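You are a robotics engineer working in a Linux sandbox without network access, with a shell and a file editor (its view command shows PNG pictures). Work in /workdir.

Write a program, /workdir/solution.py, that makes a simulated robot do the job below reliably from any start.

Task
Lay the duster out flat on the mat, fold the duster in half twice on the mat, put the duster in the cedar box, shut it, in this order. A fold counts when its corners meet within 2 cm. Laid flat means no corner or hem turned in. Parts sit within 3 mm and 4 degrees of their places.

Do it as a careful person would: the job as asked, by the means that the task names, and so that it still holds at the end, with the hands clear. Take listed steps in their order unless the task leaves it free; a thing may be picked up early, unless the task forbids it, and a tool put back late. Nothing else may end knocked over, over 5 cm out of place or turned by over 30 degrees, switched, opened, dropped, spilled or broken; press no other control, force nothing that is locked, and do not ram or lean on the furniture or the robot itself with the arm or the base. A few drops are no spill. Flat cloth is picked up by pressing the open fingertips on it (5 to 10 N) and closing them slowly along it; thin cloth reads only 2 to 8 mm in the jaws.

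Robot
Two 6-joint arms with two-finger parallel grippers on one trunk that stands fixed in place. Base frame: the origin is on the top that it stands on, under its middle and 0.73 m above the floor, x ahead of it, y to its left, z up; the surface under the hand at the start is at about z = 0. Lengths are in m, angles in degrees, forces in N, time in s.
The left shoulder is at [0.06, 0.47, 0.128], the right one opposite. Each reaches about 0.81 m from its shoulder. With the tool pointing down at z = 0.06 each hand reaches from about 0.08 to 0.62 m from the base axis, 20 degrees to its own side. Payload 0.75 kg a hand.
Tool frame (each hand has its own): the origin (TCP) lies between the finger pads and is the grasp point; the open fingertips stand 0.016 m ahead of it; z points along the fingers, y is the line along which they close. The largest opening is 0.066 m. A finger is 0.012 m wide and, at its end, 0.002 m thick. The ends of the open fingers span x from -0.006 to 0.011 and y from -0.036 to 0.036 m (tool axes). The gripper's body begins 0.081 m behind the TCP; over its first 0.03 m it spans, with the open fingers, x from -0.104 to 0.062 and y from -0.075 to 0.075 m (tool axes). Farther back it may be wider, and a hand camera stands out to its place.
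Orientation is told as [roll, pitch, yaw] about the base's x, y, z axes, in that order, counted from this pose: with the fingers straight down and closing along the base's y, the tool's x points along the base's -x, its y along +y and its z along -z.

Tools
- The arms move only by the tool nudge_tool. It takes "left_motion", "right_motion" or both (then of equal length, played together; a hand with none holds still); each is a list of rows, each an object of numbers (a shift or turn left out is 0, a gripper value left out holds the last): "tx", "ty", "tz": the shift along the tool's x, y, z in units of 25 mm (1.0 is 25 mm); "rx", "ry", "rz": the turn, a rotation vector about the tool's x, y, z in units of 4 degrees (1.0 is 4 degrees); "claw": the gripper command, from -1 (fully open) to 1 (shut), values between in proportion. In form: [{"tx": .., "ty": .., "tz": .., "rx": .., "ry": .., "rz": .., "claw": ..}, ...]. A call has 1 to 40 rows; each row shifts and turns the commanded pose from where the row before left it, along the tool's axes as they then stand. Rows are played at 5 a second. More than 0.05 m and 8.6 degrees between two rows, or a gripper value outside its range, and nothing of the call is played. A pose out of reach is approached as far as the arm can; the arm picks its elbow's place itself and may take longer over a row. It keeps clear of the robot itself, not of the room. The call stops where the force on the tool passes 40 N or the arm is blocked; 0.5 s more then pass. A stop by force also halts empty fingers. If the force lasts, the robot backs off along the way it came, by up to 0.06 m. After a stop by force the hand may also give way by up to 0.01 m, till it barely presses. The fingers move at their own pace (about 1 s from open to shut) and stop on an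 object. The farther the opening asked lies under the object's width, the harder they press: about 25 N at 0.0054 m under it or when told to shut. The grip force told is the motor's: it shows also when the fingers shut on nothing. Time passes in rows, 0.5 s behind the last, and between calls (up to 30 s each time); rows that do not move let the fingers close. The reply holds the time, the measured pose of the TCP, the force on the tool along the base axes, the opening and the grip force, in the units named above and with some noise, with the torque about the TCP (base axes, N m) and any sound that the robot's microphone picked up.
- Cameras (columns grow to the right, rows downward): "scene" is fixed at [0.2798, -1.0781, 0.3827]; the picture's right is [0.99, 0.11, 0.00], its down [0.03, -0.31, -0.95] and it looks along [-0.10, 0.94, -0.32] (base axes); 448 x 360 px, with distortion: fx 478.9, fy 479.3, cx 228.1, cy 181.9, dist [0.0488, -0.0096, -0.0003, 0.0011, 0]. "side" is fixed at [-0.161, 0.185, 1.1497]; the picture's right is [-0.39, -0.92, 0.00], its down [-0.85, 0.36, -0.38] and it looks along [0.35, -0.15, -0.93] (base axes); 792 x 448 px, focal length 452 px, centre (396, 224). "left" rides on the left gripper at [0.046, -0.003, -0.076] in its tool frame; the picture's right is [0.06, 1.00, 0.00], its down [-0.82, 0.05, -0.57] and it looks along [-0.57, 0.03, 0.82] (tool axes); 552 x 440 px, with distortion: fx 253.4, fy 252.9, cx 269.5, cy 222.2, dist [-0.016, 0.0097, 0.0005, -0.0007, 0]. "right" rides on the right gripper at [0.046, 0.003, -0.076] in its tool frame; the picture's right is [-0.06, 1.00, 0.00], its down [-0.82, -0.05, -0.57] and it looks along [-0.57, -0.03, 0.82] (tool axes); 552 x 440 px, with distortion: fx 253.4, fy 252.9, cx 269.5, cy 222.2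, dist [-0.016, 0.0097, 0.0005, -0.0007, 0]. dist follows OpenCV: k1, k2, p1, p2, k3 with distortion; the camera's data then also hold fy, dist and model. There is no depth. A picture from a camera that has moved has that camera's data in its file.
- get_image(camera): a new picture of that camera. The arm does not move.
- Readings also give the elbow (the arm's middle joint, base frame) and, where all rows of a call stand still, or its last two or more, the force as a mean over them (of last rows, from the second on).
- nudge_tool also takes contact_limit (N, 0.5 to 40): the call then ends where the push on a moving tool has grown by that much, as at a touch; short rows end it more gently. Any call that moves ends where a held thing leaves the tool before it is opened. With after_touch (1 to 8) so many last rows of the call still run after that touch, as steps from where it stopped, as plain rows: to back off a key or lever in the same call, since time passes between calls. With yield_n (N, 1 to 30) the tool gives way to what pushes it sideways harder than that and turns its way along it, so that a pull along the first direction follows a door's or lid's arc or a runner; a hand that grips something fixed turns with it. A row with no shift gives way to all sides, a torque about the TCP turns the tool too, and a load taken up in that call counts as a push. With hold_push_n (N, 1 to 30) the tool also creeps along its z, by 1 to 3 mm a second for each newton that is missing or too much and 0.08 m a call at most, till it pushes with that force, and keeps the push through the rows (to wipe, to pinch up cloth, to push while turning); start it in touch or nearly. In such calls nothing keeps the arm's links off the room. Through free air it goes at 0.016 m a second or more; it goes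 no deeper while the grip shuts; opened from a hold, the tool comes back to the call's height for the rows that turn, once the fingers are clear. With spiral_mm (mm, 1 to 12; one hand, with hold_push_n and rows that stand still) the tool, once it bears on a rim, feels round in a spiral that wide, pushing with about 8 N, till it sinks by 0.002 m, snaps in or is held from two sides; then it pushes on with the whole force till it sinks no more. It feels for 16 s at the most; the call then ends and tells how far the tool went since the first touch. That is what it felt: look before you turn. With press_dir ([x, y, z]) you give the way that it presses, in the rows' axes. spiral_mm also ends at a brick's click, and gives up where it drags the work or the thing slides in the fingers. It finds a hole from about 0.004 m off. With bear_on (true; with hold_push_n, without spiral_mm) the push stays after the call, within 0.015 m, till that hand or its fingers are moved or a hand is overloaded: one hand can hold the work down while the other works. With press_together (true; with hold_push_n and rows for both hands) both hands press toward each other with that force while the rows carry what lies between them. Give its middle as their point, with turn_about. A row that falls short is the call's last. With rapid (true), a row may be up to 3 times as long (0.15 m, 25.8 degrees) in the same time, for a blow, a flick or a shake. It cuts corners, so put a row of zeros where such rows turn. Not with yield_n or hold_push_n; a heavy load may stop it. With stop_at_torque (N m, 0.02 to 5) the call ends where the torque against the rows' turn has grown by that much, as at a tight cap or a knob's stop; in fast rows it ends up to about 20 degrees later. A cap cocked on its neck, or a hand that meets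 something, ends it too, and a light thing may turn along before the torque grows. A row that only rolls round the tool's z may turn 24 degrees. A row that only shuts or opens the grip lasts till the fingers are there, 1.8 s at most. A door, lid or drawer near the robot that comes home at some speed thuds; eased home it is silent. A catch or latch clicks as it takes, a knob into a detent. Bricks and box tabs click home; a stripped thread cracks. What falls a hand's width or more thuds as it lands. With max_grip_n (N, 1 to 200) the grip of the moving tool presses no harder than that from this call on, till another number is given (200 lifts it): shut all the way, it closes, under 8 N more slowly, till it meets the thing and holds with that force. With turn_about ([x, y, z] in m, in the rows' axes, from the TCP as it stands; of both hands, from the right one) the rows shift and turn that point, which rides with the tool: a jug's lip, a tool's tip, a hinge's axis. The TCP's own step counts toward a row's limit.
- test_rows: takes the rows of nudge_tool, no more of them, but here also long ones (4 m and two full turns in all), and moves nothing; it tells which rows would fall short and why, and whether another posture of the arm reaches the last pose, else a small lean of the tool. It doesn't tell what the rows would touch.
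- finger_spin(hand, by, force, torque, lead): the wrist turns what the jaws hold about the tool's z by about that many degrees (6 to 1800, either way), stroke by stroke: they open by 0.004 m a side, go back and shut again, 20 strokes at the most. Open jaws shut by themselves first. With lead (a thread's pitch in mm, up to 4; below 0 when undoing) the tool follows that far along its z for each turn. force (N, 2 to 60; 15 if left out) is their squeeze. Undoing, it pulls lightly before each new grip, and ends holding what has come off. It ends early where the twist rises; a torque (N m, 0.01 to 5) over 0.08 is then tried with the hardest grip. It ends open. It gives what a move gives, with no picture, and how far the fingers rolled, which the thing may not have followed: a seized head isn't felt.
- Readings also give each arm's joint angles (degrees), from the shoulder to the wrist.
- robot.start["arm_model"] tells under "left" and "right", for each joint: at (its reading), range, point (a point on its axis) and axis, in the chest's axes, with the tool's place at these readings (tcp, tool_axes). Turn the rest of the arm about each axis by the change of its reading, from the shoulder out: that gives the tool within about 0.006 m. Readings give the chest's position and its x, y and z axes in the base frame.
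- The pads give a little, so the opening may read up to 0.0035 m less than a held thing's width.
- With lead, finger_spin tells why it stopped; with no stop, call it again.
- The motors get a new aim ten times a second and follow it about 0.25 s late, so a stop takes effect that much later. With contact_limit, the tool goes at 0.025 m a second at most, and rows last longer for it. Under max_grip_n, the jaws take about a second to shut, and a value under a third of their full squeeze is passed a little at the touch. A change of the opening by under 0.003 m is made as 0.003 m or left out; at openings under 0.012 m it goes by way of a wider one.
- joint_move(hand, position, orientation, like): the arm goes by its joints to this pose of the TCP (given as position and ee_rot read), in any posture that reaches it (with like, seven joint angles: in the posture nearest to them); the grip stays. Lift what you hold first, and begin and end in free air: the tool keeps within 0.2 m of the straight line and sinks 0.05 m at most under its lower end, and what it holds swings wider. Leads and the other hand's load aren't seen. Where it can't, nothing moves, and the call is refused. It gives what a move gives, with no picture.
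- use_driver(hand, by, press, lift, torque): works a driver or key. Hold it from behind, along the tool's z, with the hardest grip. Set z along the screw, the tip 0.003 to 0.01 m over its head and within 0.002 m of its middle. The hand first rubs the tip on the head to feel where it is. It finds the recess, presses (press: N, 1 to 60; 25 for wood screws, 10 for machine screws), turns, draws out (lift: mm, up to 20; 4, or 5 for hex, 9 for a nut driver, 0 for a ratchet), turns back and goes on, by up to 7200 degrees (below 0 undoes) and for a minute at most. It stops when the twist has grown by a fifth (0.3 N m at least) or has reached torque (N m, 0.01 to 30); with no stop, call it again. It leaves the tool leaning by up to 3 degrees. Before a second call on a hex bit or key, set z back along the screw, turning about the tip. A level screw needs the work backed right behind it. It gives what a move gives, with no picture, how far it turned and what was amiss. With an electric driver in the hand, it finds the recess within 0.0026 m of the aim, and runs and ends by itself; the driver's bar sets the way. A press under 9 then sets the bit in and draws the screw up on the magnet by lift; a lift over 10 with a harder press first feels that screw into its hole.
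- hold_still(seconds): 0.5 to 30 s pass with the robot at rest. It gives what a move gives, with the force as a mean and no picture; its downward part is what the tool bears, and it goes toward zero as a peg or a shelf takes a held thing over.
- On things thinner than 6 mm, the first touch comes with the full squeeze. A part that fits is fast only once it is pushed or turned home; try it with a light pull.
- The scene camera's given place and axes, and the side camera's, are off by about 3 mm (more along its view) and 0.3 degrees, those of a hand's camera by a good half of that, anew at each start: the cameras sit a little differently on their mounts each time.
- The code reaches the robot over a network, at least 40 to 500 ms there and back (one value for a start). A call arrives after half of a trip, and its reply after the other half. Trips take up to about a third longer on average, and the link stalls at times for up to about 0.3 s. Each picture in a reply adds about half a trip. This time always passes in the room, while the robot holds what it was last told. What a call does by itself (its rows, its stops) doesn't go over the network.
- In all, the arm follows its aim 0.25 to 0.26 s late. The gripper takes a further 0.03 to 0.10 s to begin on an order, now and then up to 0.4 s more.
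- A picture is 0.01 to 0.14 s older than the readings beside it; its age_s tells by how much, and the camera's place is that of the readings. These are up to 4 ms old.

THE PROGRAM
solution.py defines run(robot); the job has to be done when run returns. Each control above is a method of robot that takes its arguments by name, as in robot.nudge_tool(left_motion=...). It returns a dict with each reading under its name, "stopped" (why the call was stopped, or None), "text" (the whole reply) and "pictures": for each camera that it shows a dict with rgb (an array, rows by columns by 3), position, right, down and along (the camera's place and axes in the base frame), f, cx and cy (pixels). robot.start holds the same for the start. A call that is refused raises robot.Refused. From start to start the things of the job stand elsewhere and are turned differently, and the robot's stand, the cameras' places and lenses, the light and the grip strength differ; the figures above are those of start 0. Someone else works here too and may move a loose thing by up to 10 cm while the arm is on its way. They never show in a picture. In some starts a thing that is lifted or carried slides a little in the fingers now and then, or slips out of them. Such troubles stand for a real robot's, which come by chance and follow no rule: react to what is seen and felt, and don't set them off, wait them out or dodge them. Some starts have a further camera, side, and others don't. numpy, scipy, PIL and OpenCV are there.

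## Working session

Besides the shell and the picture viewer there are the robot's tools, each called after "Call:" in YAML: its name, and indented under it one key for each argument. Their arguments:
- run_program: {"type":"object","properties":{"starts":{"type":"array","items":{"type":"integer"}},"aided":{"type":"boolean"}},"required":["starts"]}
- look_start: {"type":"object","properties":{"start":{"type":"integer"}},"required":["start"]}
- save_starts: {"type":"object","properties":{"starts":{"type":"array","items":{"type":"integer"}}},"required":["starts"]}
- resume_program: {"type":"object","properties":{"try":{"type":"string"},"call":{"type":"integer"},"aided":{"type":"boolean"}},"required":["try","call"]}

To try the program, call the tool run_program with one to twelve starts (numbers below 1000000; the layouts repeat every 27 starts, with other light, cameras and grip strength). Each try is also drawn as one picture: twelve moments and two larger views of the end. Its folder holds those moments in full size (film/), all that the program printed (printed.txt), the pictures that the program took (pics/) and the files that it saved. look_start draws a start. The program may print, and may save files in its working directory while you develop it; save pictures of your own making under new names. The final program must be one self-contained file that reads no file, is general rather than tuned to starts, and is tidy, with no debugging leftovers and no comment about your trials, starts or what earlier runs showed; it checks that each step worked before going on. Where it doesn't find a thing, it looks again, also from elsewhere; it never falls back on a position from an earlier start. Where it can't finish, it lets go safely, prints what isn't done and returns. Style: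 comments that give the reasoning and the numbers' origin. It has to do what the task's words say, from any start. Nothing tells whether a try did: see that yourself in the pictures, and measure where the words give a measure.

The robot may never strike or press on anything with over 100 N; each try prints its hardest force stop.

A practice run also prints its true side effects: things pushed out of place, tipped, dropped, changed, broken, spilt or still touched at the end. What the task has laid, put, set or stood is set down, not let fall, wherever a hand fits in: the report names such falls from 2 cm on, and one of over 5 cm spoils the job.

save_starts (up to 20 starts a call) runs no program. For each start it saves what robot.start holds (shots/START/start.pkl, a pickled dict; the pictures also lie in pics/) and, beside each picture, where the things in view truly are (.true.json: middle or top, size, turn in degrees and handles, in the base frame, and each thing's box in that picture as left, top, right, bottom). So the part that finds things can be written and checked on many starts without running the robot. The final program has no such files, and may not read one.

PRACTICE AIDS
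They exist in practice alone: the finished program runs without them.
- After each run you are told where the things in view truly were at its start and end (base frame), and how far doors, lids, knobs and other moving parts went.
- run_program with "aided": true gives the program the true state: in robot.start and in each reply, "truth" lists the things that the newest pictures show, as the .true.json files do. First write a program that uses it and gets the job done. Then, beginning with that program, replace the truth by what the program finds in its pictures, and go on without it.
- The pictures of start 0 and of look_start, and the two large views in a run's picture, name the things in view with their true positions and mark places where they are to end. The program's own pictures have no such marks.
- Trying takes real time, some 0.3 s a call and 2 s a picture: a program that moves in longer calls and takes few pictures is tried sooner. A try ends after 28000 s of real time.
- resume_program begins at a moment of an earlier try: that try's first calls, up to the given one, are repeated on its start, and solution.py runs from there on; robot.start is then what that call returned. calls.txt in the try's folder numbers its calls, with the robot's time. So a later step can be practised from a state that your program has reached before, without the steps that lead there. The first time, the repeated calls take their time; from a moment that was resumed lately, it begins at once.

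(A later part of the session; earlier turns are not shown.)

View /workdir/tmp/a.png

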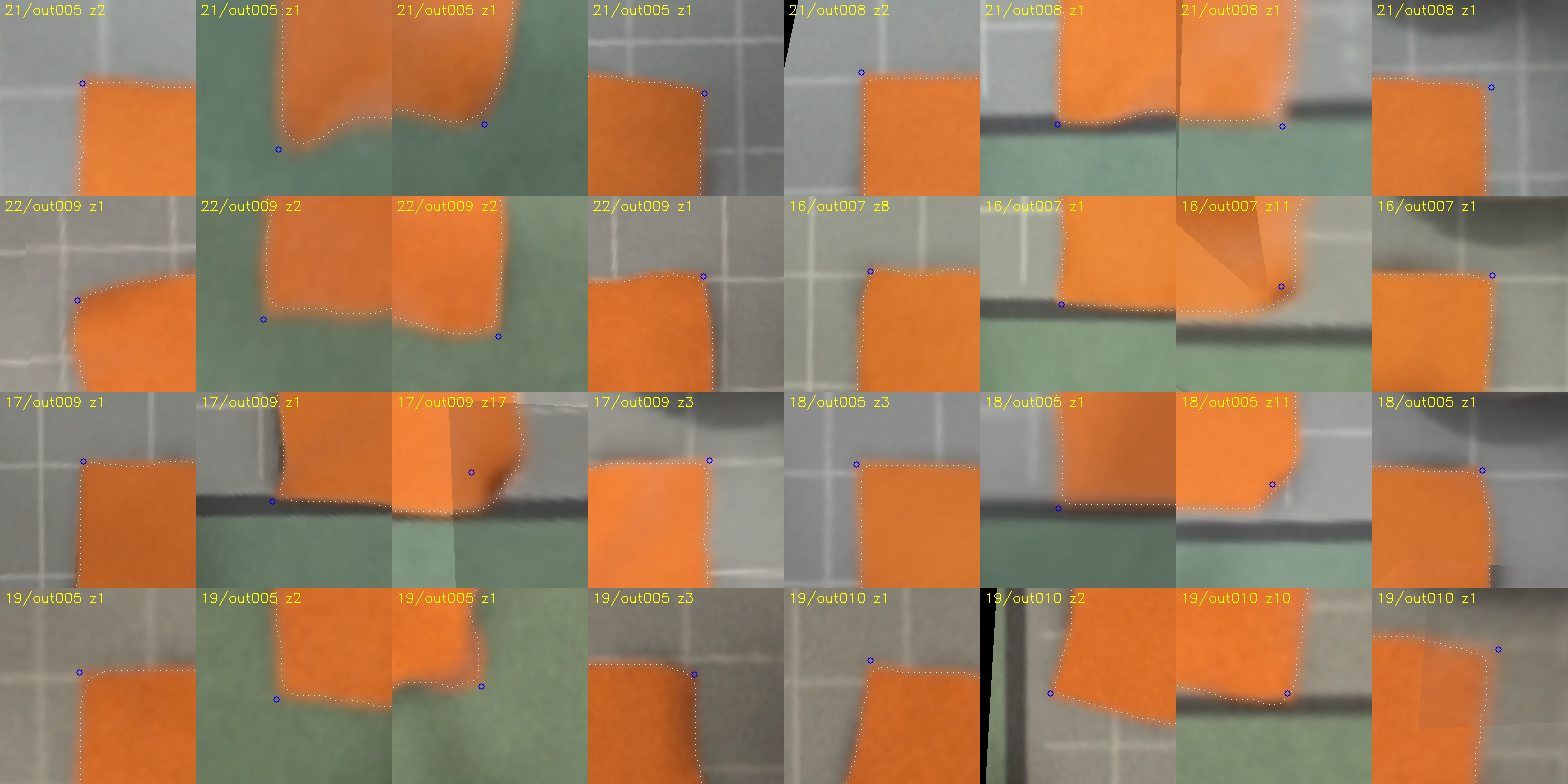

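```bash
cd /workdir && wc -l src/* && cat src/10_base.py src/20_arm.py
```

```text
   95 src/10_base.py
  282 src/20_arm.py
   85 src/30_view.py
  172 src/40_mat.py
  172 src/50_cloth.py
  123 src/55_box.py
  158 src/58_scout.py
  219 src/60_hands.py
   93 src/70_flat.py
   93 src/75_fold.py
   60 src/80_lid.py
  235 src/90_job.py
 1787 total
import itertools

import cv2
import numpy as np
from scipy import ndimage
from scipy.optimize import least_squares

# ---------------------------------------------------------------- geometry

UP = np.array([0.0, 0.0, 1.0])
FINGERS_DOWN = np.diag([-1.0, 1.0, -1.0])   # the tool's axes at roll = pitch = yaw = 0
TIP_AHEAD = 0.016                           # fingertips ahead of the TCP
FULL_OPENING = 0.066


class Trouble(Exception):
    """A step cannot be carried out as planned."""


def vec(*parts):
    return np.hstack(parts).astype(float)


def norm(v):
    return float(np.linalg.norm(v))


def unit(v):
    return np.asarray(v, float) / max(norm(v), 1e-12)


def heading(degrees):
    return vec(np.cos(np.radians(degrees)), np.sin(np.radians(degrees)))


def bearing(v):
    return float(np.degrees(np.arctan2(v[1], v[0])))


def across(v):
    """The level vector a quarter turn to the left of v."""
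    return vec(-v[1], v[0])


def wrap(angle, period=360.0):
    return (angle + period / 2) % period - period / 2


def rotation(rotvec):
    return cv2.Rodrigues(np.asarray(rotvec, float))[0]


def rotvec_of(R):
    axis = 0.5 * vec(R[2, 1] - R[1, 2], R[0, 2] - R[2, 0], R[1, 0] - R[0, 1])
    cosine = (np.trace(R) - 1) / 2
    if cosine < -0.99:
        return cv2.Rodrigues(np.ascontiguousarray(R))[0].ravel()
    return unit(axis) * np.arctan2(norm(axis), cosine)


def spin(axis, degrees):
    return rotation(np.eye(3)["xyz".index(axis)] * np.radians(degrees))


def pose_of(position, R):
    T = np.eye(4)
    T[:3, :3], T[:3, 3] = R, position
    return T


def inverse(T):
    return pose_of(-T[:3, :3].T @ T[:3, 3], T[:3, :3].T)


def shifted(T, by):
    return pose_of(T[:3, 3] + by, T[:3, :3])


def between(A, B, share):
    turn = rotvec_of(A[:3, :3].T @ B[:3, :3])
    return pose_of(A[:3, 3] + share * (B[:3, 3] - A[:3, 3]), A[:3, :3] @ rotation(share * turn))


def attitude(yaw, lean=0.0):
    """Fingers down, closing across the yaw, leaning toward the yaw: both tips stay level."""
    return spin("z", yaw) @ spin("y", -lean) @ FINGERS_DOWN


def tip_pose(point, R):
    """The TCP's pose that puts the fingertips at this point."""
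    return pose_of(point - TIP_AHEAD * R[:, 2], R)


def tip_of(T):
    return T[:3, 3] + TIP_AHEAD * T[:3, 2]
# ---------------------------------------------------------------- the arms

# Spread of an arm's errors: six joint offsets (rad), then the shift of its foot, the shift of
# its camera on the mount (m) and the camera's turn (rad).  The sizes are those of the data sheet:
# some millimetres and 2 to 6 degrees at the tool, mostly from the light wrist joints.
ERROR_SPREAD = vec(np.radians([0.5, 0.5, 0.5, 2.5, 2.5, 3.5]), [0.006] * 3, [0.002] * 3,
                   np.radians([0.2] * 3))

# A hand as three boxes in its tool's axes: the fingers' rail, the bracket with the camera, the wrist.
# The robot's own check of its rows leaves the bracket out, so two hands are kept apart here.
HAND_PARTS = np.array([[(-0.05, -0.076, -0.105), (0.03, 0.076, -0.075)],
                       [(-0.124, -0.025, -0.145), (0.062, 0.025, -0.085)],
                       [(-0.05, -0.04, -0.2), (0.05, 0.04, -0.1)]])
HAND = np.vstack([list(itertools.product(*np.linspace(low, high, 5).T)) for low, high in HAND_PARTS])


def placed(points, T):
    return points @ T[:3, :3].T + T[:3, 3]


def hands_gap(A, B):
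    points = np.vstack([placed(HAND, inverse(A) @ B), placed(HAND, inverse(B) @ A)])[:, None]
    outside = np.maximum(np.maximum(HAND_PARTS[:, 0] - points, points - HAND_PARTS[:, 1]), 0)
    return np.linalg.norm(outside, axis=2).min()


class Arm:
    """One arm: its readings, its kinematics and its calibration.

    Poses are true ones, in the frame that the mat's grid fixes, unless they are called 'read'.
    """

    def __init__(self, name, start):
        model = start["arm_model"][name]
        chest = pose_of(start["chest position"], np.array(start["chest axes"]).T)
        self.name = name
        self.joints = [i for i, axis in enumerate(model["axis"]) if any(axis)]
        self.axes = [unit(chest[:3, :3] @ model["axis"][i]) for i in self.joints]
        self.points = [(chest @ vec(model["point"][i], 1))[:3] for i in self.joints]
        self.rest_angles = np.radians(model["at"])[self.joints]
        self.limits = np.radians(model["range"])[self.joints]
        left, _, right = np.linalg.svd(np.array(model["tool_axes"]).T)
        self.rest_pose = chest @ pose_of(model["tcp"], left @ right)
        self.shoulder = self.points[1]
        self.errors = np.zeros(len(ERROR_SPREAD))
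        self.update(start)
        self.forget_command()
        self.view = self.grey = None        # its camera's last picture, and the mat's colour in it

    def update(self, reply):
        roll, pitch, yaw = reply[self.name + "_ee_rot"]
        R = spin("z", yaw) @ spin("y", pitch) @ spin("x", roll) @ FINGERS_DOWN
        self.read_pose = pose_of(reply[self.name + "_position"], R)
        self.angles = np.radians(reply[self.name + "_joint angles"])[self.joints]
        self.width = reply[self.name + "_width"]
        self.force = vec(reply.get(self.name + "_mean force", reply[self.name + "_ft_force"]))

    def forget_command(self):
        """After a stop or a regulated push the robot goes on from where the tool is."""
        self.command, self.command_angles = self.read_pose, self.angles

    def chain(self, angles):
        """The tool's pose at these joint angles, and the Jacobian there."""
        T, axes, points = np.eye(4), [], []
        for axis, point, change in zip(self.axes, self.points, angles - self.rest_angles):
            axes.append(T[:3, :3] @ axis)
            points.append(T[:3, :3] @ point + T[:3, 3])
            R = rotation(axis * change)
            T = T @ pose_of(point - R @ point, R)
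        T = T @ self.rest_pose
        return T, np.hstack([np.cross(axes, T[:3, 3] - points), axes]).T

    def pose_at(self, angles, errors=None):
        errors = self.errors if errors is None else errors
        return shifted(self.chain(angles + errors[:6])[0], errors[6:9])

    def correction(self, angles, errors=None):
        """What turns a read pose at these joint readings into the true one."""
        return self.pose_at(angles, errors) @ inverse(self.chain(angles)[0])

    def camera_pose(self, angles, told, errors=None):
        errors = self.errors if errors is None else errors
        return self.correction(angles, errors) @ told @ pose_of(errors[9:12], rotation(errors[12:]))

    @property
    def pose(self):
        return self.correction(self.angles) @ self.read_pose

    @property
    def aim(self):
        return self.correction(self.command_angles) @ self.command

    @property
    def tip(self):
        return tip_of(self.pose)

    def solve(self, pose, near=None, margin=2.0):
        """Joint readings that truly give this pose, or None if it is out of reach."""
        goal = shifted(pose, -self.errors[6:9])
        if near is None:
            near = self.posture_toward(pose)
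        angles = near + self.errors[:6]
        for _ in range(40):
            T, J = self.chain(angles)
            miss = vec(goal[:3, 3] - T[:3, 3], rotvec_of(goal[:3, :3] @ T[:3, :3].T))
            if norm(miss) < 2e-5:
                angles = angles - self.errors[:6]
                room = np.minimum(angles - self.limits[:, 0], self.limits[:, 1] - angles)
                # A nearly straight elbow can neither feel nor hold a height.
                bent = angles[2] > np.radians(15 + margin)
                return angles if bent and room.min() > np.radians(margin) else None
            step = np.linalg.solve(J.T @ J + 1e-6 * np.eye(6), J.T @ miss)
            angles = angles + step * min(1.0, 0.4 / np.abs(step).max())
        return None

    def posture_toward(self, pose):
        """An elbow-up posture that faces this pose, as a first guess for solve."""
        facing = bearing(pose[:3, 3] - self.shoulder)
        roll = wrap(bearing(pose[:3, 1]) - 90 - facing)
        sense = np.sign(self.axes[0][2])
        return np.radians([sense * facing, 15, 90, 0, 75, -sense * roll])

    def reaches(self, pose, margin=6.0):
        return self.solve(pose, margin=margin) is not None

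    def toward(self, point, R):
        """The fingertips at this point, leaning outward from R as far as the reach calls for."""
        axis = -vec(across(unit((point - self.shoulder)[:2])), 0)
        for lean in range(0, 58, 3):
            pose = tip_pose(point, rotation(axis * np.radians(lean)) @ R)
            if self.reaches(pose):
                return pose
        raise Trouble(f"the {self.name} arm does not reach {np.round(point, 3)}")

    def rows(self, track):
        """Rows for a list of (pose, opening), and the command that they leave."""
        rows, command, angles = [], self.command, self.command_angles
        for pose, opening in track:
            solved = None if pose is None else self.solve(pose, angles, margin=-10.0)
            angles = angles if solved is None else solved
            goal = command if pose is None else inverse(self.correction(angles)) @ pose
            step = inverse(command) @ goal
            amounts = vec(step[:3, 3] / 0.025, np.degrees(rotvec_of(step[:3, :3])) / 4)
            rows.append(dict(zip(("tx", "ty", "tz", "rx", "ry", "rz"), amounts.round(5).tolist())))
            if opening is not None:
                rows[-1]["claw"] = float(np.clip(1 - 2 * opening / FULL_OPENING, -1, 1))
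            command = goal
        return rows, command, angles


class Rig:
    """Both arms and the cameras."""

    ROWS_PER_SECOND = 5
    MOST_ROWS = 40

    def __init__(self, robot):
        self.robot = robot
        self.left, self.right = Arm("left", robot.start), Arm("right", robot.start)
        self.arms = (self.left, self.right)
        for arm in self.arms:
            self.look(arm)

    def other(self, arm):
        return self.left if arm is self.right else self.right

    def play(self, tracks, **options):
        """Plays {arm: [(pose or None, opening or None), ...]}; tells why it stopped, or None."""
        count = max(len(track) for track in tracks.values())
        tracks = {arm: track + [(None, None)] * (count - len(track)) for arm, track in tracks.items()}
        for first in range(0, count, self.MOST_ROWS):
            plans = {arm: arm.rows(track[first:first + self.MOST_ROWS]) for arm, track in tracks.items()}
            motions = {arm.name + "_motion": plan[0] for arm, plan in plans.items()}
            try:
                reply = self.robot.nudge_tool(**motions, **options)
            except self.robot.Refused as refusal:
                raise Trouble(f"a move was refused: {refusal}")
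            for arm in self.arms:
                arm.update(reply)
            stopped = reply["stopped"] or ("out of reach" if "out of reach" in reply["text"] else None)
            for arm, (_, command, angles) in plans.items():
                arm.command, arm.command_angles = command, angles
                if stopped or "hold_push_n" in options:
                    arm.forget_command()
            if stopped:
                return stopped
        return None

    def move(self, ways, speed=0.18, opening=None, **options):
        """Moves {arm: pose or list of poses} in step along straight lines, easing in and out."""
        ways = {arm: [arm.aim] + (way if isinstance(way, list) else [way]) for arm, way in ways.items()}
        # 38 degrees a second stays under the 8.6 degrees that a plain row may turn.
        times, turn_rate = [0.0], np.radians(76 if options.get("rapid") else 38)
        for leg in range(len(next(iter(ways.values()))) - 1):
            steps = [inverse(way[leg]) @ way[leg + 1] for way in ways.values()]
            needs = [max(norm(step[:3, 3]) / speed, norm(rotvec_of(step[:3, :3])) / turn_rate) for step in steps]
            times.append(times[-1] + max(1e-4, *needs))
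        count = int(np.ceil(times[-1] * self.ROWS_PER_SECOND + 1.5))
        pace = np.minimum(1, np.minimum(np.arange(count) + 1, count - np.arange(count)) / 2)
        moments = np.cumsum(pace) / pace.sum() * times[-1]
        places = np.interp(moments, times, np.arange(len(times)))
        legs = np.minimum(places.astype(int), len(times) - 2)
        tracks = {arm: [(between(way[leg], way[leg + 1], place - leg), opening)
                        for leg, place in zip(legs, places)] for arm, way in ways.items()}
        return self.play(tracks, **options)

    @staticmethod
    def ways(stages):
        """Each arm's poses in a list of {arm: pose}; an arm that a stage leaves out waits."""
        ways = {arm: [arm.aim] for stage in stages for arm in stage}
        for stage in stages:
            for arm, way in ways.items():
                way.append(stage.get(arm, way[-1]))
        return {arm: way[1:] for arm, way in ways.items()}

    def follow(self, stages, **options):
        return self.move(self.ways(stages), **options)

    def route(self, goals):
        """Stages to {arm: pose} along straight lines in the joints, which never wind a wrist up."""
        ends = {arm: arm.solve(pose) for arm, pose in goals.items()}
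        if any(end is None for end in ends.values()):
            raise Trouble("a pose is out of reach")
        return [{arm: arm.pose_at(arm.command_angles + (end - arm.command_angles) * share)
                 for arm, end in ends.items()} for share in (0.25, 0.5, 0.75)] + [goals]

    def travel(self, goals, opening=FULL_OPENING):
        """Takes empty hands through free air."""
        stopped = self.follow(self.route(goals), speed=0.24, opening=opening)
        if stopped:
            raise Trouble(f"a hand was stopped on its way: {stopped}")

    def allows(self, stages):
        """Whether the arms get through a list of {arm: pose} without meeting the robot itself."""
        if not all(arm.reaches(pose, margin=1.0) for stage in stages for arm, pose in stage.items()):
            return False
        pair = {arm: arm.aim for arm in self.arms}
        for stage in stages:
            before, pair = pair, {**pair, **stage}
            for share in (0.5, 1.0):
                if hands_gap(*(between(before[arm], pair[arm], share) for arm in self.arms)) < 0.012:
                    return False
        motions = {arm.name + "_motion": arm.rows([(pose, None) for pose in way])[0]
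                   for arm, way in self.ways(stages).items()}
        try:
            return "short" not in self.robot.test_rows(**motions)["text"]
        except self.robot.Refused:
            return False

    def settle(self, goals, within=0.0015, tries=3):
        """Friction leaves the soft joints short of their aim: aims past it by what is missing."""
        for _ in range(tries):
            misses = {arm: (goal[:3, 3] - arm.pose[:3, 3], goal[:3, :3] @ arm.pose[:3, :3].T)
                      for arm, goal in goals.items()}
            if max(norm(shift) for shift, _ in misses.values()) > 0.025:
                raise Trouble("a hand is held back from its place")
            tracks = {arm: [(pose_of(arm.aim[:3, 3] + shift, turn @ arm.aim[:3, :3]), None), (None, None)]
                      for arm, (shift, turn) in misses.items()
                      if max(norm(shift), 0.2 * norm(rotvec_of(turn))) > within}
            if not tracks:
                return
            self.play(tracks)

    def sink_toward(self, arm, goal, heights):
        """Comes down over a pose in steps, and puts right on each what the last one missed.

        A joint that turns back loses some millimetres to friction, so the hand never stops sinking.
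        """
        for height in heights:
            miss = goal[:3, 3] + UP * height - arm.pose[:3, 3]
            turn = goal[:3, :3] @ arm.pose[:3, :3].T
            aim = pose_of(arm.aim[:3, 3] + vec(miss[:2], min(miss[2], -0.001)), turn @ arm.aim[:3, :3])
            if self.play({arm: [(between(arm.aim, aim, 0.6), None), (aim, None)] + [(None, None)] * 3}):
                return

    def jaws(self, arms, opening, rows=2, **options):
        return self.play({arm: [(None, opening)] * rows for arm in arms}, **options)

    def look(self, arm):
        picture = self.robot.get_image(camera=arm.name)["pictures"][arm.name]
        arm.view = View(picture, arm)
        return arm.view
```

```bash
cd /workdir && cat src/60_hands.py src/70_flat.py
```

```text
# ---------------------------------------------------------------- handling cloth

class Grip:
    """Where and how a hand pinches; 'slide' is the way it moves to keep one finger on its spot."""

    def __init__(self, spot, R, slide=(0.0, 0.0), floor=0.0):
        self.spot, self.R, self.slide, self.floor = vec(spot), R, vec(slide), floor

    def pose(self, height):
        return tip_pose(vec(self.spot, self.floor + height), self.R)

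    def shut(self, bite):
        """The same grip once the fingers have closed."""
        return Grip(self.spot + self.slide * (bite - 0.008) / 2, self.R, self.slide, self.floor)

    def touch_height(self):
        """A leaning finger lands on a corner 8 mm from its middle; the cloth is 1 mm thick."""
        return self.floor + 0.001 + 0.008 * np.sqrt(1 - self.R[2, 2] ** 2)


def grips_at(arm, spot, closing, slide=(0.0, 0.0), floor=0.0, least_lean=0):
    """The ways to pinch here along this direction, with the easiest first."""
    facing = bearing(spot - arm.shoulder[:2])
    yaws = sorted((bearing(closing) + 90, bearing(closing) - 90), key=lambda yaw: abs(wrap(yaw - facing)))
    for yaw in yaws:
        for lean in (0, 10, -10, 20, -20, 30, -30, 38):
            grip = Grip(spot, attitude(yaw, lean), slide, floor)
            if (lean >= least_lean or not least_lean) and all(arm.reaches(grip.pose(z)) for z in (0.0, 0.03)):
                yield grip
                break


def hold(arms, rows):
    return {arm: [(None, None)] * rows for arm in arms}


def approach(rig, poses):
    """The stages that bring hands down to {arm: pose} from 7 cm above; an idle hand makes room."""
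    above = {arm: arm.toward(tip_of(poses[arm]) + 0.07 * UP, poses[arm][:3, :3]) if arm in poses
             else resting_pose(arm) for arm in rig.arms}
    return rig.route(above) + [poses]


def hover(grips):
    return {arm: grip.pose(0.03) for arm, grip in grips.items()}


def come_to(rig, poses, opening):
    stopped = rig.follow(approach(rig, poses), speed=0.24, opening=opening)
    if stopped:
        raise Trouble(f"a hand was stopped on its way: {stopped}")
    rig.settle(poses, within=0.002, tries=1)


def touch_down(rig, grips, push):
    """Sets the hovering fingertips on their spots with this force.

    The joints' friction shows in the force, so it is counted from what it reads on the way down.
    """
    def sink(shifts, shares):
        rig.play({arm: [(shifted(arm.aim, shift * share), None) for share in shares] + [(None, None)] * 3
                  for arm, shift in shifts.items()})

    sink({arm: UP * (grip.floor + 0.014 - arm.tip[2]) for arm, grip in grips.items()}, (0.4, 0.8, 1.0))
    idle = {arm: arm.force[2] for arm in grips}
    sink({arm: vec(0.8 * (grip.spot - arm.tip[:2]), grip.touch_height() - 0.001 - arm.tip[2])
          for arm, grip in grips.items()}, (0.6, 1.0))
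    for _ in range(6):
        missing = {arm: push - arm.force[2] + idle[arm] for arm in grips}
        if max(missing.values()) < 1.5:
            break
        # The arm gives about 1 mm for 3 N.
        sink({arm: -UP * min(lack / 3000, 0.002) for arm, lack in missing.items() if lack >= 1.5}, (1.0,))


def pinch(rig, grips, bite, push):
    """Presses the open fingertips on the cloth and closes them slowly; True if all hands hold."""
    come_to(rig, hover(grips), bite)
    touch_down(rig, grips, push)
    aims = {arm: arm.aim for arm in grips}
    # The pleat giving way between the fingers can end a call early, so it may take several.
    for _ in range(5):
        now = min(bite, max(arm.width for arm in grips))
        openings = vec(np.linspace(now, 0, 2 + int(now / 0.005))[1:], 0, 0)
        closed = (bite - np.maximum(openings - 0.003, 0.003)) / 2
        if not rig.play({arm: [(shifted(aims[arm], vec(grip.slide, 0) * way), opening)
                               for way, opening in zip(closed, openings)] for arm, grip in grips.items()}):
            break
    return holding(grips)


def holding(arms):
    """Empty jaws read 0 and a pleat of one layer about 2 mm."""
    return all(0.0008 < arm.width < 0.02 for arm in arms)


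def at_height(arm, height):
    return arm.toward(vec(tip_of(arm.aim)[:2], height), arm.aim[:3, :3])


def rise(rig, arms, height=0.11):
    low = [arm for arm in arms if arm.tip[2] < height - 0.01]
    if low:
        rig.move({arm: at_height(arm, height) for arm in low}, speed=0.15)


def let_go(rig, arms, lowest=lambda place: 0.015, opening=0.04):
    """Sets down what the hands may hold, opens them and lifts them clear."""
    high = [arm for arm in arms if holding([arm]) and arm.tip[2] > lowest(arm.tip[:2]) + 0.015]
    if high:
        rig.move({arm: at_height(arm, lowest(arm.tip[:2])) for arm in high})
    shut = [arm for arm in arms if arm.width < opening - 0.005]
    if shut:
        rig.jaws(shut, opening, rows=4)
    rise(rig, arms)


def smooth_and_let_go(rig, grips, bite):
    """Opens the fingers while they press lightly, which irons the pleat out again."""
    rig.move({arm: shifted(arm.aim, UP * (Grip((0, 0), arm.pose[:3, :3]).touch_height() + 0.001 - arm.tip[2]))
              for arm in grips}, speed=0.04)
    openings = vec(0, 0, np.linspace(0.006, bite, 6), bite)
    rig.play({arm: [(shifted(arm.aim, -vec(grip.slide, 0) * opening / 2), opening) for opening in openings]
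              for arm, grip in grips.items()}, hold_push_n=3.5)
    rise(rig, grips)


def carried(grips, middle, height, turn=0.0, ahead=None):
    """The hands' poses with their pinches moved as one to this middle, and turned about it.

    The hands keep their lean, unless 'ahead' tells how far the fingers are to point forward.
    """
    before, poses = np.mean([grip.spot for grip in grips.values()], axis=0), {}
    for arm, grip in grips.items():
        R, yaw = spin("z", turn), bearing(grip.R[:, 1]) - 90 + turn
        poses[arm] = arm.toward(vec(middle + R[:2, :2] @ (grip.spot - before), height),
                                R @ grip.R if ahead is None else attitude(yaw, ahead * heading(yaw)[0]))
    return poses


class Lay:
    """A plan: pinch, lift until the cloth hangs free, then lower it along a line so that it trails."""

    def __init__(self, grips, bite, hang, start, end, turn, ahead=None):
        self.grips, self.bite, self.end = grips, bite, end
        grips = {arm: grip.shut(bite) for arm, grip in grips.items()}
        self.shut = {arm: grip.pose(0.005) for arm, grip in grips.items()}
        self.turned = {arm: Grip(grip.spot, grip.R, spin("z", turn)[:2, :2] @ grip.slide)
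                       for arm, grip in grips.items()}
        here = np.mean([grip.spot for grip in grips.values()], axis=0)
        top = hang + 0.025
        clear = min(top, 0.16)
        self.up = [carried(grips, here, 0.06), carried(grips, here, clear)]
        self.up += [carried(grips, here + (start - here) * share, clear + (top - clear) * min(1, 2 * share),
                            turn * share, None if ahead is None or share < 0.5 else 0)
                    for share in (0.2, 0.4, 0.6, 0.8, 1.0)]
        # The way is longer than the drop.  What is to spare drags the hem just after it has
        # touched, so that it points backward before the rest comes down on it.
        spare = max(0.0, norm(end - start) - top)
        heights = vec(top - 0.03, top - 0.06, np.linspace(top - 0.06, 0.035, 4)[1:], 0.012)
        ways = top - heights + spare * vec(0.2, 0.7, 0.8, 0.9, 1.0, 1.0)
        self.down = [carried(grips, start + (end - start) * share, height, turn, ahead and ahead * share ** 2)
                     for share, height in zip(ways / ways[-1], heights)]

    def stages(self, rig):
        return approach(rig, hover(self.grips)) + [self.shut] + self.up + self.down

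    def carry(self, rig, speed, push=6.0):
        """True if the cloth stayed in all hands until it lay."""
        if not pinch(rig, self.grips, self.bite, push):
            return False
        if rig.follow(self.up, speed=min(speed, 0.16)) or not holding(self.grips):
            return False
        rig.play(hold(self.grips, 3))       # the swing dies down
        if speed < 0.24:
            return not rig.follow(self.down, speed=speed) and holding(self.grips)
        return not (rig.follow(self.down[:-1], speed=speed, rapid=True) or rig.follow(self.down[-1:], speed=0.1))


class Wipe:
    """A plan: drag shut fingertips over the cloth; strokes are {arm: (grip, shift)}."""

    def __init__(self, strokes):
        self.grips = {arm: grip for arm, (grip, _) in strokes.items()}
        self.shifts = {arm: vec(shift, 0) for arm, (_, shift) in strokes.items()}

    def stages(self, rig):
        return approach(rig, hover(self.grips)) + [
            {arm: shifted(grip.pose(0.005), share * self.shifts[arm]) for arm, grip in self.grips.items()}
            for share in (0, 1)]

    def carry(self, rig):
        come_to(rig, hover(self.grips), 0.0)
        rig.move({arm: shifted(arm.aim, UP * (grip.touch_height() - arm.tip[2]))
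                  for arm, grip in self.grips.items()}, speed=0.05)
        shares = vec(0, np.linspace(0, 1, int(max(map(norm, self.shifts.values())) / 0.006) + 2))
        rig.play({arm: [(shifted(arm.aim, shift * share), None) for share in shares]
                  for arm, shift in self.shifts.items()}, hold_push_n=3.5)
        rise(rig, self.grips)


def clears(stages, wooden):
    """Whether the hands keep over the height of the box wherever it may stand."""
    hand = np.vstack([HAND, [(0, y, TIP_AHEAD) for y in (-0.02, 0.02)]])
    points = np.vstack([placed(hand, pose) for stage in stages for pose in stage.values()])
    return not np.any(wooden(points[:, :2]) & (points[:, 2] < BOX_RIM + 0.006))


def first_feasible(rig, makers, wooden=None):
    """The first plan that the arms can carry out; each maker builds one or raises Trouble."""
    for make in makers:
        try:
            plan = make()
            stages = plan.stages(rig)
        except Trouble:
            continue
        if (wooden is None or clears(stages, wooden)) and rig.allows(stages):
            return plan
    return None
# ---------------------------------------------------------------- plans for laying the duster out

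def corner_spot(outline, index, inset, aside=0.0):
    """A spot this far inside a corner of the rim, and the direction that leads in."""
    corner = outline.rim[index]
    near = outline.chart.places[outline.mask]
    inward = unit(near[np.linalg.norm(near - corner, axis=1) < 0.07].mean(0) - corner)
    return corner + inset * inward + aside * across(inward), inward


def one_handed(arm, spot, inward, place, floor=0.0):
    """Plans that hang the cloth from one pinch and draw it across the mat from left to right."""
    start, end = place + vec(0.06, 0.2), place + vec(0.05, -0.08 if side_of(arm) > 0 else -0.21)
    for turn in (wrap(90 - bearing(inward)), 0.0):
        for grip in grips_at(arm, spot, across(inward), floor=floor):
            yield lambda: Lay({arm: grip}, 0.05, 0.35, start, end, turn)


def lays_by_a_corner(rig, outline, place):
    """One hand hangs the cloth by a corner: the corner across from it then trails."""
    angles = outline.angles(0.07)
    corners = sorted(outline.corners(), key=lambda i: angles[i] + 300 * norm(outline.rim[i] - place))
    for spot, inward in [corner_spot(outline, i, 0.042) for i in corners] + [(outline.middle, vec(0, -1))]:
        for arm in sorted(rig.arms, key=lambda arm: norm(spot - arm.shoulder[:2])):
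            yield from one_handed(arm, spot, inward, place)


def two_handed(rig, ends, place, hang, bite, trailing=None):
    """Plans for two pinches given as (spot, closing, slide); 'trailing' points into the cloth."""
    options = []
    for left, right in (ends, ends[::-1]):
        turn = wrap(90 - bearing(left[0] - right[0]))
        outward = trailing is None or heading(bearing(trailing) + turn)[0] < 0
        if abs(turn) < 115:
            options.append((abs(turn) + 60 * outward, left, right, turn, outward))
    for _, left, right, turn, outward in sorted(options, key=lambda option: option[0]):
        # Toward the robot the lay ends close to the mast, so the hands lean away from it.
        for short, lean in itertools.product((0.0, 0.015, 0.03), (0, 20, 30)):
            start, end = (place + vec(x, 0) for x in ((-0.08 + short, 0.2 - short) if outward
                                                      else (0.24, 0.005 - SIDE / 2 + short)))
            ahead = None if trailing is None else 0 if outward else -18
            for grips in itertools.product(*(grips_at(arm, *spot, least_lean=lean)
                                             for arm, spot in zip(rig.arms, (left, right)))):
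                yield lambda: Lay(dict(zip(rig.arms, grips)), bite, hang, start, end, turn, ahead)


def lays_by_a_hem(rig, outline, place, first, last):
    """Both hands take a hem by its ends and close along it."""
    run = outline.stretch_of_rim(first, last)
    along = unit(run[-1] - run[0])
    bite, ends = 0.044, []
    for points, way in ((run, along), (run[::-1], -along)):
        # Both fingertips have to land on the cloth, also where the corner is pointed.
        for steps in range(14, 32):
            closing = unit(points[steps + 11] - points[steps - 11])
            spot = points[steps] + 0.012 * across(closing) * np.sign(way @ along)
            if outline.inside([spot + closing * bite / 2, spot - closing * bite / 2]).min() > 0.0055:
                break
        ends.append((spot, closing, way))
    return two_handed(rig, ends, place, 0.245, bite, across(along))


def lays_by_both_ends(rig, outline, place):
    """Both hands take the points farthest apart, which leaves the two other corners hanging.

    One pinch sits beside the line between them, so that those corners do not cover each other.
    """
    gaps = np.linalg.norm(outline.rim[:, None] - outline.rim, axis=2)
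    tips = sorted(np.unravel_index(gaps.argmax(), gaps.shape), key=lambda i: outline.angles(0.05)[i])
    along = unit(outline.rim[tips[1]] - outline.rim[tips[0]])
    narrow = corner_spot(outline, tips[0], 0.04)[0]
    for aside in (0.028, -0.028, 0.018, -0.018, 0.0):
        broad = corner_spot(outline, tips[1], 0.035 + abs(aside), aside)[0]
        if outline.inside([broad + across(along) * side for side in (0.022, -0.022)]).min() > 0.004:
            break
    ends = [(spot, across(along), (0, 0)) for spot in (narrow, broad)]
    return two_handed(rig, ends, place, 0.225, 0.05)


def wipes(rig, strokes):
    """Plans for two strokes given as (spot, shift); the left hand takes the one farther left."""
    strokes = sorted(strokes, key=lambda stroke: -stroke[0][1])
    for closing in (vec(0, 1), vec(1, 1), vec(1, -1), vec(1, 0)):
        for grips in itertools.product(*(grips_at(arm, spot, closing) for arm, (spot, _) in zip(rig.arms, strokes))):
            yield lambda: Wipe({arm: (grip, shift) for arm, grip, (_, shift) in zip(rig.arms, grips, strokes)})


def slides(rig, quad, shift):
    """Both hands draw the flat cloth along by the side that leads."""
    lead = np.argmax((quad.corners + np.roll(quad.corners, -1, 0)) @ shift)
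    first, last = quad.corners[lead], quad.corners[(lead + 1) % 4]
    along = unit(last - first)
    return wipes(rig, [(spot + 0.035 * across(along), shift) for spot in (first + 0.04 * along, last - 0.04 * along)])
```

```bash
cd /workdir && cat src/75_fold.py src/90_job.py
```

```text
# ---------------------------------------------------------------- plans for folding and stowing

# Pinched up along its middle line, the cloth hangs in two equal halves: that is the fold.  It is
# then laid over on its side.  The half that lands below takes the longer way round the bend.

def first_folds(rig, flat, place):
    """The hands take the middles of the side hems, turn a quarter and lay the crease to the left."""
    right, left = flat.at(0.5, 0), flat.at(0.5, 1)
    along = unit(left - right)
    bias = -0.0015 * across(along)
    spots = left - 0.022 * along + bias, right + 0.022 * along + bias
    for end_y, way, crease, lean in itertools.product((0.095, 0.075, 0.055, 0.035), (0.18, 0.16), (180, 0), (9, 13)):
        grips = {arm: Grip(spot, attitude(bearing(along) + 90 + 90 * side_of(arm), lean))
                 for arm, spot in zip(rig.arms, spots)}
        end = place + vec(0, end_y)
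        yield lambda: Lay(grips, 0.044, 0.13, end - vec(0, way), end, wrap(crease - bearing(along)))


def second_folds(rig, strip, place):
    """The hands lean apart to pinch the strip's middle close together, and lay it over forward."""
    hems, crease = strip.at(0.5, 0), strip.at(0.5, 1)
    along = unit(crease - hems)
    middle = hems + 0.068 * along + 0.001 * across(along)
    for end_y, lean in itertools.product((0.03, 0.0), (42, 45, 39)):
        grips = {arm: Grip(middle + 0.038 * side_of(arm) * along, attitude(bearing(along) + 90 + 90 * side_of(arm), lean))
                 for arm in rig.arms}
        end = place + vec(0.09, end_y)
        yield lambda: Lay(grips, 0.048, 0.13, end - vec(0.175, 0), end, wrap(90 - bearing(along)))


class Stow:
    """A plan: the left hand takes the packet by its closed corner and lays it into the box.

    All layers meet at that corner, so none can shift against another while they hang from it.
    The jaws come tilted like a beak, the lower finger under the packet and the upper one over it.
    """

    BITE, DEPTH = 0.04, 0.018
    # The fingertips' way down, as (distance past the box's middle along its diagonal, height).  The
    # packet hangs 0.17 m long: its low end brushes over the rim, and so trails when it lands.
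    WAY_IN = ((-0.17, 0.26), (-0.17, 0.22), (-0.10, 0.20), (-0.04, 0.16), (0.01, 0.11), (0.05, 0.07), (0.08, 0.042))

    def __init__(self, arm, packet, box, side):
        self.arm, self.side = arm, side
        self.out = unit(packet.at(1, 1) - packet.middle)
        reach = packet.outline.rim @ self.out
        corner = packet.outline.rim[reach > reach.max() - 0.015].mean(0)
        self.corner = corner + self.out * (reach.max() - corner @ self.out)
        middle, yaw = box
        self.diagonal = heading(bearing(self.out) + wrap(yaw + 45 - bearing(self.out), 90))
        held, over = self.corner - self.DEPTH * self.out, middle + self.WAY_IN[0][0] * self.diagonal
        self.up = [self.beak(held - 0.01 * self.out, 0.04), self.beak(held - 0.05 * self.out, 0.13),
                   self.beak((held - 0.05 * self.out + over) / 2, 0.23, tilt=39)]
        self.down = [self.beak(middle + way * self.diagonal, height, out=self.diagonal, tilt=33)
                     for way, height in self.WAY_IN]

    def beak(self, place, height, opening=0.0, out=None, tilt=45):
        """The pose with the lower fingertip here, pointing against 'out'."""
        out = self.out if out is None else out
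        R = rotation(vec(across(out), 0) * np.radians(tilt)) @ attitude(bearing(out) + self.side)
        return tip_pose(vec(place, height) + R[:, 1] * np.sign(R[2, 1]) * opening / 2, R)

    def before(self):
        return {self.arm: self.beak(self.corner + 0.012 * self.out, 0.012, self.BITE)}

    def stages(self, rig):
        return approach(rig, self.before()) + [{self.arm: pose} for pose in self.up + self.down]

    def take(self, rig):
        arm, outside, inside = self.arm, self.corner + 0.012 * self.out, self.corner - self.DEPTH * self.out
        come_to(rig, self.before(), self.BITE)
        # Lower than 3 mm the fingertip sticks on the mat; the packet's bend is 10 mm high and more.
        lag = self.beak(outside, 0.004, self.BITE)[2, 3] - arm.pose[2, 3]
        rig.move({arm: shifted(arm.aim, UP * lag)}, speed=0.04)
        lead = arm.aim[:3, 3] - self.beak(outside, 0.004, self.BITE)[:3, 3]
        rig.move({arm: shifted(arm.aim, vec(inside - outside, 0))}, speed=0.03)
        for _ in range(3):
            openings = vec(np.linspace(min(arm.width, self.BITE), 0, 8)[1:], 0, 0)
            if not rig.play({arm: [(shifted(self.beak(inside, 0.011 - 0.007 * opening / self.BITE, opening), lead), opening)
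                                   for opening in openings]}):
                break
        return holding([arm])

    def carry(self, rig):
        """True if the packet stayed in the hand until it lay in the box."""
        arm = self.arm
        if not self.take(rig) or rig.move({arm: self.up + self.down}, speed=0.1) or not holding([arm]):
            return False
        pose = arm.aim
        upward = pose[:3, 1] * np.sign(pose[2, 1])
        rig.play({arm: [(shifted(pose, upward * opening / 2), opening) for opening in (0.007, 0.014, 0.02, 0.02)]})
        rig.move({arm: [shifted(arm.aim, -pose[:3, 2] * way) for way in (0.03, 0.1)]}, speed=0.07)
        return True
# ---------------------------------------------------------------- the job

MOST_LAYS = 40          # in all; a duster that behaves needs four or five
MOST_ROUNDS = 5         # of laying out, folding and stowing


class Job:
    STEPS = ("lay the duster out flat", "fold it once", "fold it again", "put it in the box", "shut the box")

    def __init__(self, robot):
        self.rig = Rig(robot)
        self.scout = Scout(self.rig)
        self.chance = np.random.default_rng(0)
        self.done = 0                       # how many of the steps hold
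        self.lays = 0
        self.last_seen = self.box = None

    @property
    def place(self):
        """The flat duster's middle: as near as the mast allows, and wholly on the mat."""
        return self.scout.on_mat(0.06, -0.015)

    def lowest(self, place):
        return LID_ON_BOX + 0.016 if self.scout.wooden(place) else 0.015

    def let_go(self):
        let_go(self.rig, self.rig.arms, self.lowest)

    def look(self, radius=0.19, height=0.003):
        outline = self.scout.duster(self.last_seen, radius, height)
        self.last_seen = outline.middle
        return outline

    def find_box(self):
        self.box = self.scout.find("box", box_in, [] if self.box is None else [self.box[0]])

    def within_box(self, places):
        """How far these places lie inside the box's walls."""
        middle, yaw = self.box
        return BOX_INNER / 2 - np.abs((places - middle) @ spin("z", yaw)[:2, :2]).max(-1)

    def shift_onto_mat(self, quad):
        """The shift that puts all corners 6 mm inside the mat's edge; zero if they are on it."""
        corners, room = self.scout.from_mat(quad.corners), MAT_SIZE / 2
        if np.abs(corners).max() < room - 0.002:
            return vec(0, 0)
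        shift = np.minimum(room - 0.008 - corners.max(0), 0) + np.maximum(0.008 - room - corners.min(0), 0)
        return self.scout.calibration.mat[:2, :2] @ shift

    # ------------------------------------------------------------ laying out

    def fetches(self, outline):
        """Plans that bring the cloth back to the mat from the box or from its board."""
        self.find_box()
        places, depth = outline.chart.places[outline.mask], outline.depth[outline.mask]
        # The open fingers need 35 mm to the walls, on either side of them.
        free = np.abs(self.within_box(places) + 0.004) > 0.04
        spot = places[np.argmax(np.minimum(depth, 0.03) + 0.03 * free)]
        floor = BOX_FLOOR if self.scout.wooden(spot) else 0.0
        for turn in (0, 90):
            yield from one_handed(self.rig.left, spot, heading(self.box[1] + turn), self.place, floor)

    def ways_to_spread(self, outline, quad, history):
        """The next moves, best first, as (kind, plans).

        Hung by a corner, the heap shows the corner across from it.  Hung by those two, it shows a
        whole hem.  Hung by a hem, it opens; each further hem takes out what the last one left.
        """
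        rig, last = self.rig, history[-1] if history else None
        place = self.place + self.chance.uniform(-0.005, 0.005) * vec(0, 1)
        stuck = history[-2:] == ["hem", "hem"] and outline.openness < 0.8
        if last == "hem" and outline.openness > 0.94 and quad.blunt.max() < 0.016:
            yield "stretch", stretches(rig, quad)
        if (last in ("ends", "hem") or outline.openness > 0.7) and not stuck:
            # The hem that was just laid keeps what its pinches have caught, so another goes first.
            def worth(hem):
                along = outline.rim[hem[2]] - outline.rim[hem[1]]
                return hem[0] + 1.5 * (last == "hem" and abs(wrap(bearing(along) + 90)) < 45)

            for doubt, first, end in sorted(outline.hems(), key=worth):
                if doubt < 4:
                    yield "hem", lays_by_a_hem(rig, outline, place, first, end)
        if last == "corner" or (last != "ends" and outline.openness > 0.45):
            yield "ends", lays_by_both_ends(rig, outline, place)
        yield "corner", lays_by_a_corner(rig, outline, place)

    def next_move(self, outline, quad, history):
        if self.scout.wooden(outline.chart.places[outline.mask]).mean() < 0.5:
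            moves = self.ways_to_spread(outline, quad, history)
            if quad.is_flat():
                moves = itertools.chain([("slide", slides(self.rig, quad, self.shift_onto_mat(quad)))], moves)
            for kind, makers in moves:
                plan = first_feasible(self.rig, makers, self.scout.wooden)
                if plan:
                    return kind, plan
        plan = first_feasible(self.rig, self.fetches(outline))
        if plan is None:
            raise Trouble("no hand can take hold of the duster where it lies")
        return "fetch", plan

    def lay_out(self):
        history = []
        while True:
            outline = self.look()
            quad = Quad(outline)
            if quad.is_flat() and not self.shift_onto_mat(quad).any():
                return quad
            if self.lays == MOST_LAYS:
                raise Trouble("the duster will not lie flat")
            self.lays += 1
            kind, plan = self.next_move(outline, quad, history)
            if isinstance(plan, Wipe):
                plan.carry(self.rig)
            # A hem is laid briskly, so that the air and its own weight keep the far corners trailing.
            elif plan.carry(self.rig, 0.4 if kind == "hem" else 0.22):
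                self.last_seen = self.place
                if kind == "hem":
                    smooth_and_let_go(self.rig, plan.turned, plan.bite)
            else:
                kind = "missed"
            self.let_go()
            history.append(kind)

    # ------------------------------------------------------------ folding and stowing

    def fold(self, quad, folds, before, after):
        """Folds a cloth that measures 'before' into one that measures 'after'."""
        for _ in range(3):
            plan = first_feasible(self.rig, folds(self.rig, quad, self.place), self.scout.wooden)
            if plan is None:
                raise Trouble("the hands cannot fold the duster where it lies")
            if plan.carry(self.rig, 0.12):
                self.last_seen = plan.end + 0.06 * unit(tip_of(plan.up[-1][self.rig.left])[:2]
                                                        - tip_of(plan.down[-1][self.rig.left])[:2])
                self.rig.jaws(self.rig.arms, 0.03, rows=4)
                rise(self.rig, self.rig.arms)
            else:
                self.let_go()
            quad = Quad(self.look(0.17, 0.005))
            if quad.is_folded(*after) and not self.shift_onto_mat(quad).any():
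                return quad
            if not quad.is_folded(*before):
                break
        raise Trouble("the fold's corners do not meet")

    def stow(self, packet):
        for _ in range(3):
            self.find_box()
            plan = first_feasible(self.rig, (lambda: Stow(self.rig.left, packet, self.box, side) for side in (-90, 90)))
            if plan is None:
                raise Trouble("the hand cannot take the folded duster where it lies")
            if plan.carry(self.rig):
                return self.check_stowed()
            self.let_go()
            packet = Quad(self.look(0.12, 0.005))
            if not packet.is_folded(*PACKET) or self.scout.wooden(packet.middle):
                break
        raise Trouble("the folded duster was not carried to the box")

    def check_stowed(self):
        self.find_box()
        self.last_seen = self.box[0]
        outline = Outline(self.box[0], BOX_FLOOR + 0.006, self.scout.wooden)
        outline.add(self.rig.left.view)
        if outline.mask is None or self.within_box(outline.close().rim).min() < -0.004:
            raise Trouble("the duster is not wholly in the box")
        if not Quad(outline).is_folded(*PACKET):
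            raise Trouble("the duster came unfolded in the box")

    def fold_into_box(self):
        """A step that fails has spoiled the ones before it, so they are done again."""
        for rounds_left in reversed(range(MOST_ROUNDS)):
            try:
                self.done = 0
                quad = self.lay_out()
                self.done = 1
                quad = self.fold(quad, first_folds, SQUARE, STRIP)
                self.done = 2
                quad = self.fold(quad, second_folds, STRIP, PACKET)
                self.done = 3
                self.stow(quad)
                self.done = 4
                return
            except Trouble as trouble:
                if not rounds_left or self.lays == MOST_LAYS:
                    raise
                print(f"Starting over: {trouble}.")
                self.let_go()

    # ------------------------------------------------------------ shutting

    def lid_seen(self, view):
        """The lid's middle, its yaw, and the height of its upper face: on the board or on the box."""
        for height in (LID_ON_BOARD, LID_ON_BOX):
            found = lid_in(view, height)
            if found and abs(found[2]) < 0.02:
                return found[0], found[1], height + found[2]
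        return None

    def shut(self):
        guesses = []
        for _ in range(6):
            middle, yaw, height = self.scout.find("lid", self.lid_seen, guesses)
            on_box = height > (LID_ON_BOARD + LID_ON_BOX) / 2
            # A lid whose plug has not entered stands 3 mm or more too high.
            if on_box and height < LID_ON_BOX + 0.002 and norm(middle - self.box[0]) < 0.006:
                self.done = 5
                return
            level = max(height, LID_ON_BOX) if on_box else LID_ON_BOARD
            plan = first_feasible(self.rig, (lambda: Shut(self.rig.left, (middle, yaw), level, self.box, hand_yaw)
                                             for hand_yaw in (-45, -70, -20, 0, -90)))
            if plan is None:
                raise Trouble("the hand cannot take the lid where it lies")
            plan.carry(self.rig)
            guesses = [self.box[0], middle]
        raise Trouble("the lid does not go home")

    def withdraw(self):
        self.let_go()
        self.rig.travel({arm: resting_pose(arm) for arm in self.rig.arms})


def run(robot):
    job = Job(robot)
    try:
        job.scout.calibrate()
        job.fold_into_box()
        job.shut()
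        print("Done: the duster is folded twice and lies in the shut box.")
    except Trouble as trouble:
        print(f"Gave up: {trouble}.  Not done: {'; '.join(Job.STEPS[job.done:])}.")
    try:
        job.withdraw()
    except Trouble as trouble:
        print(f"The hands could not be drawn back: {trouble}.")
```

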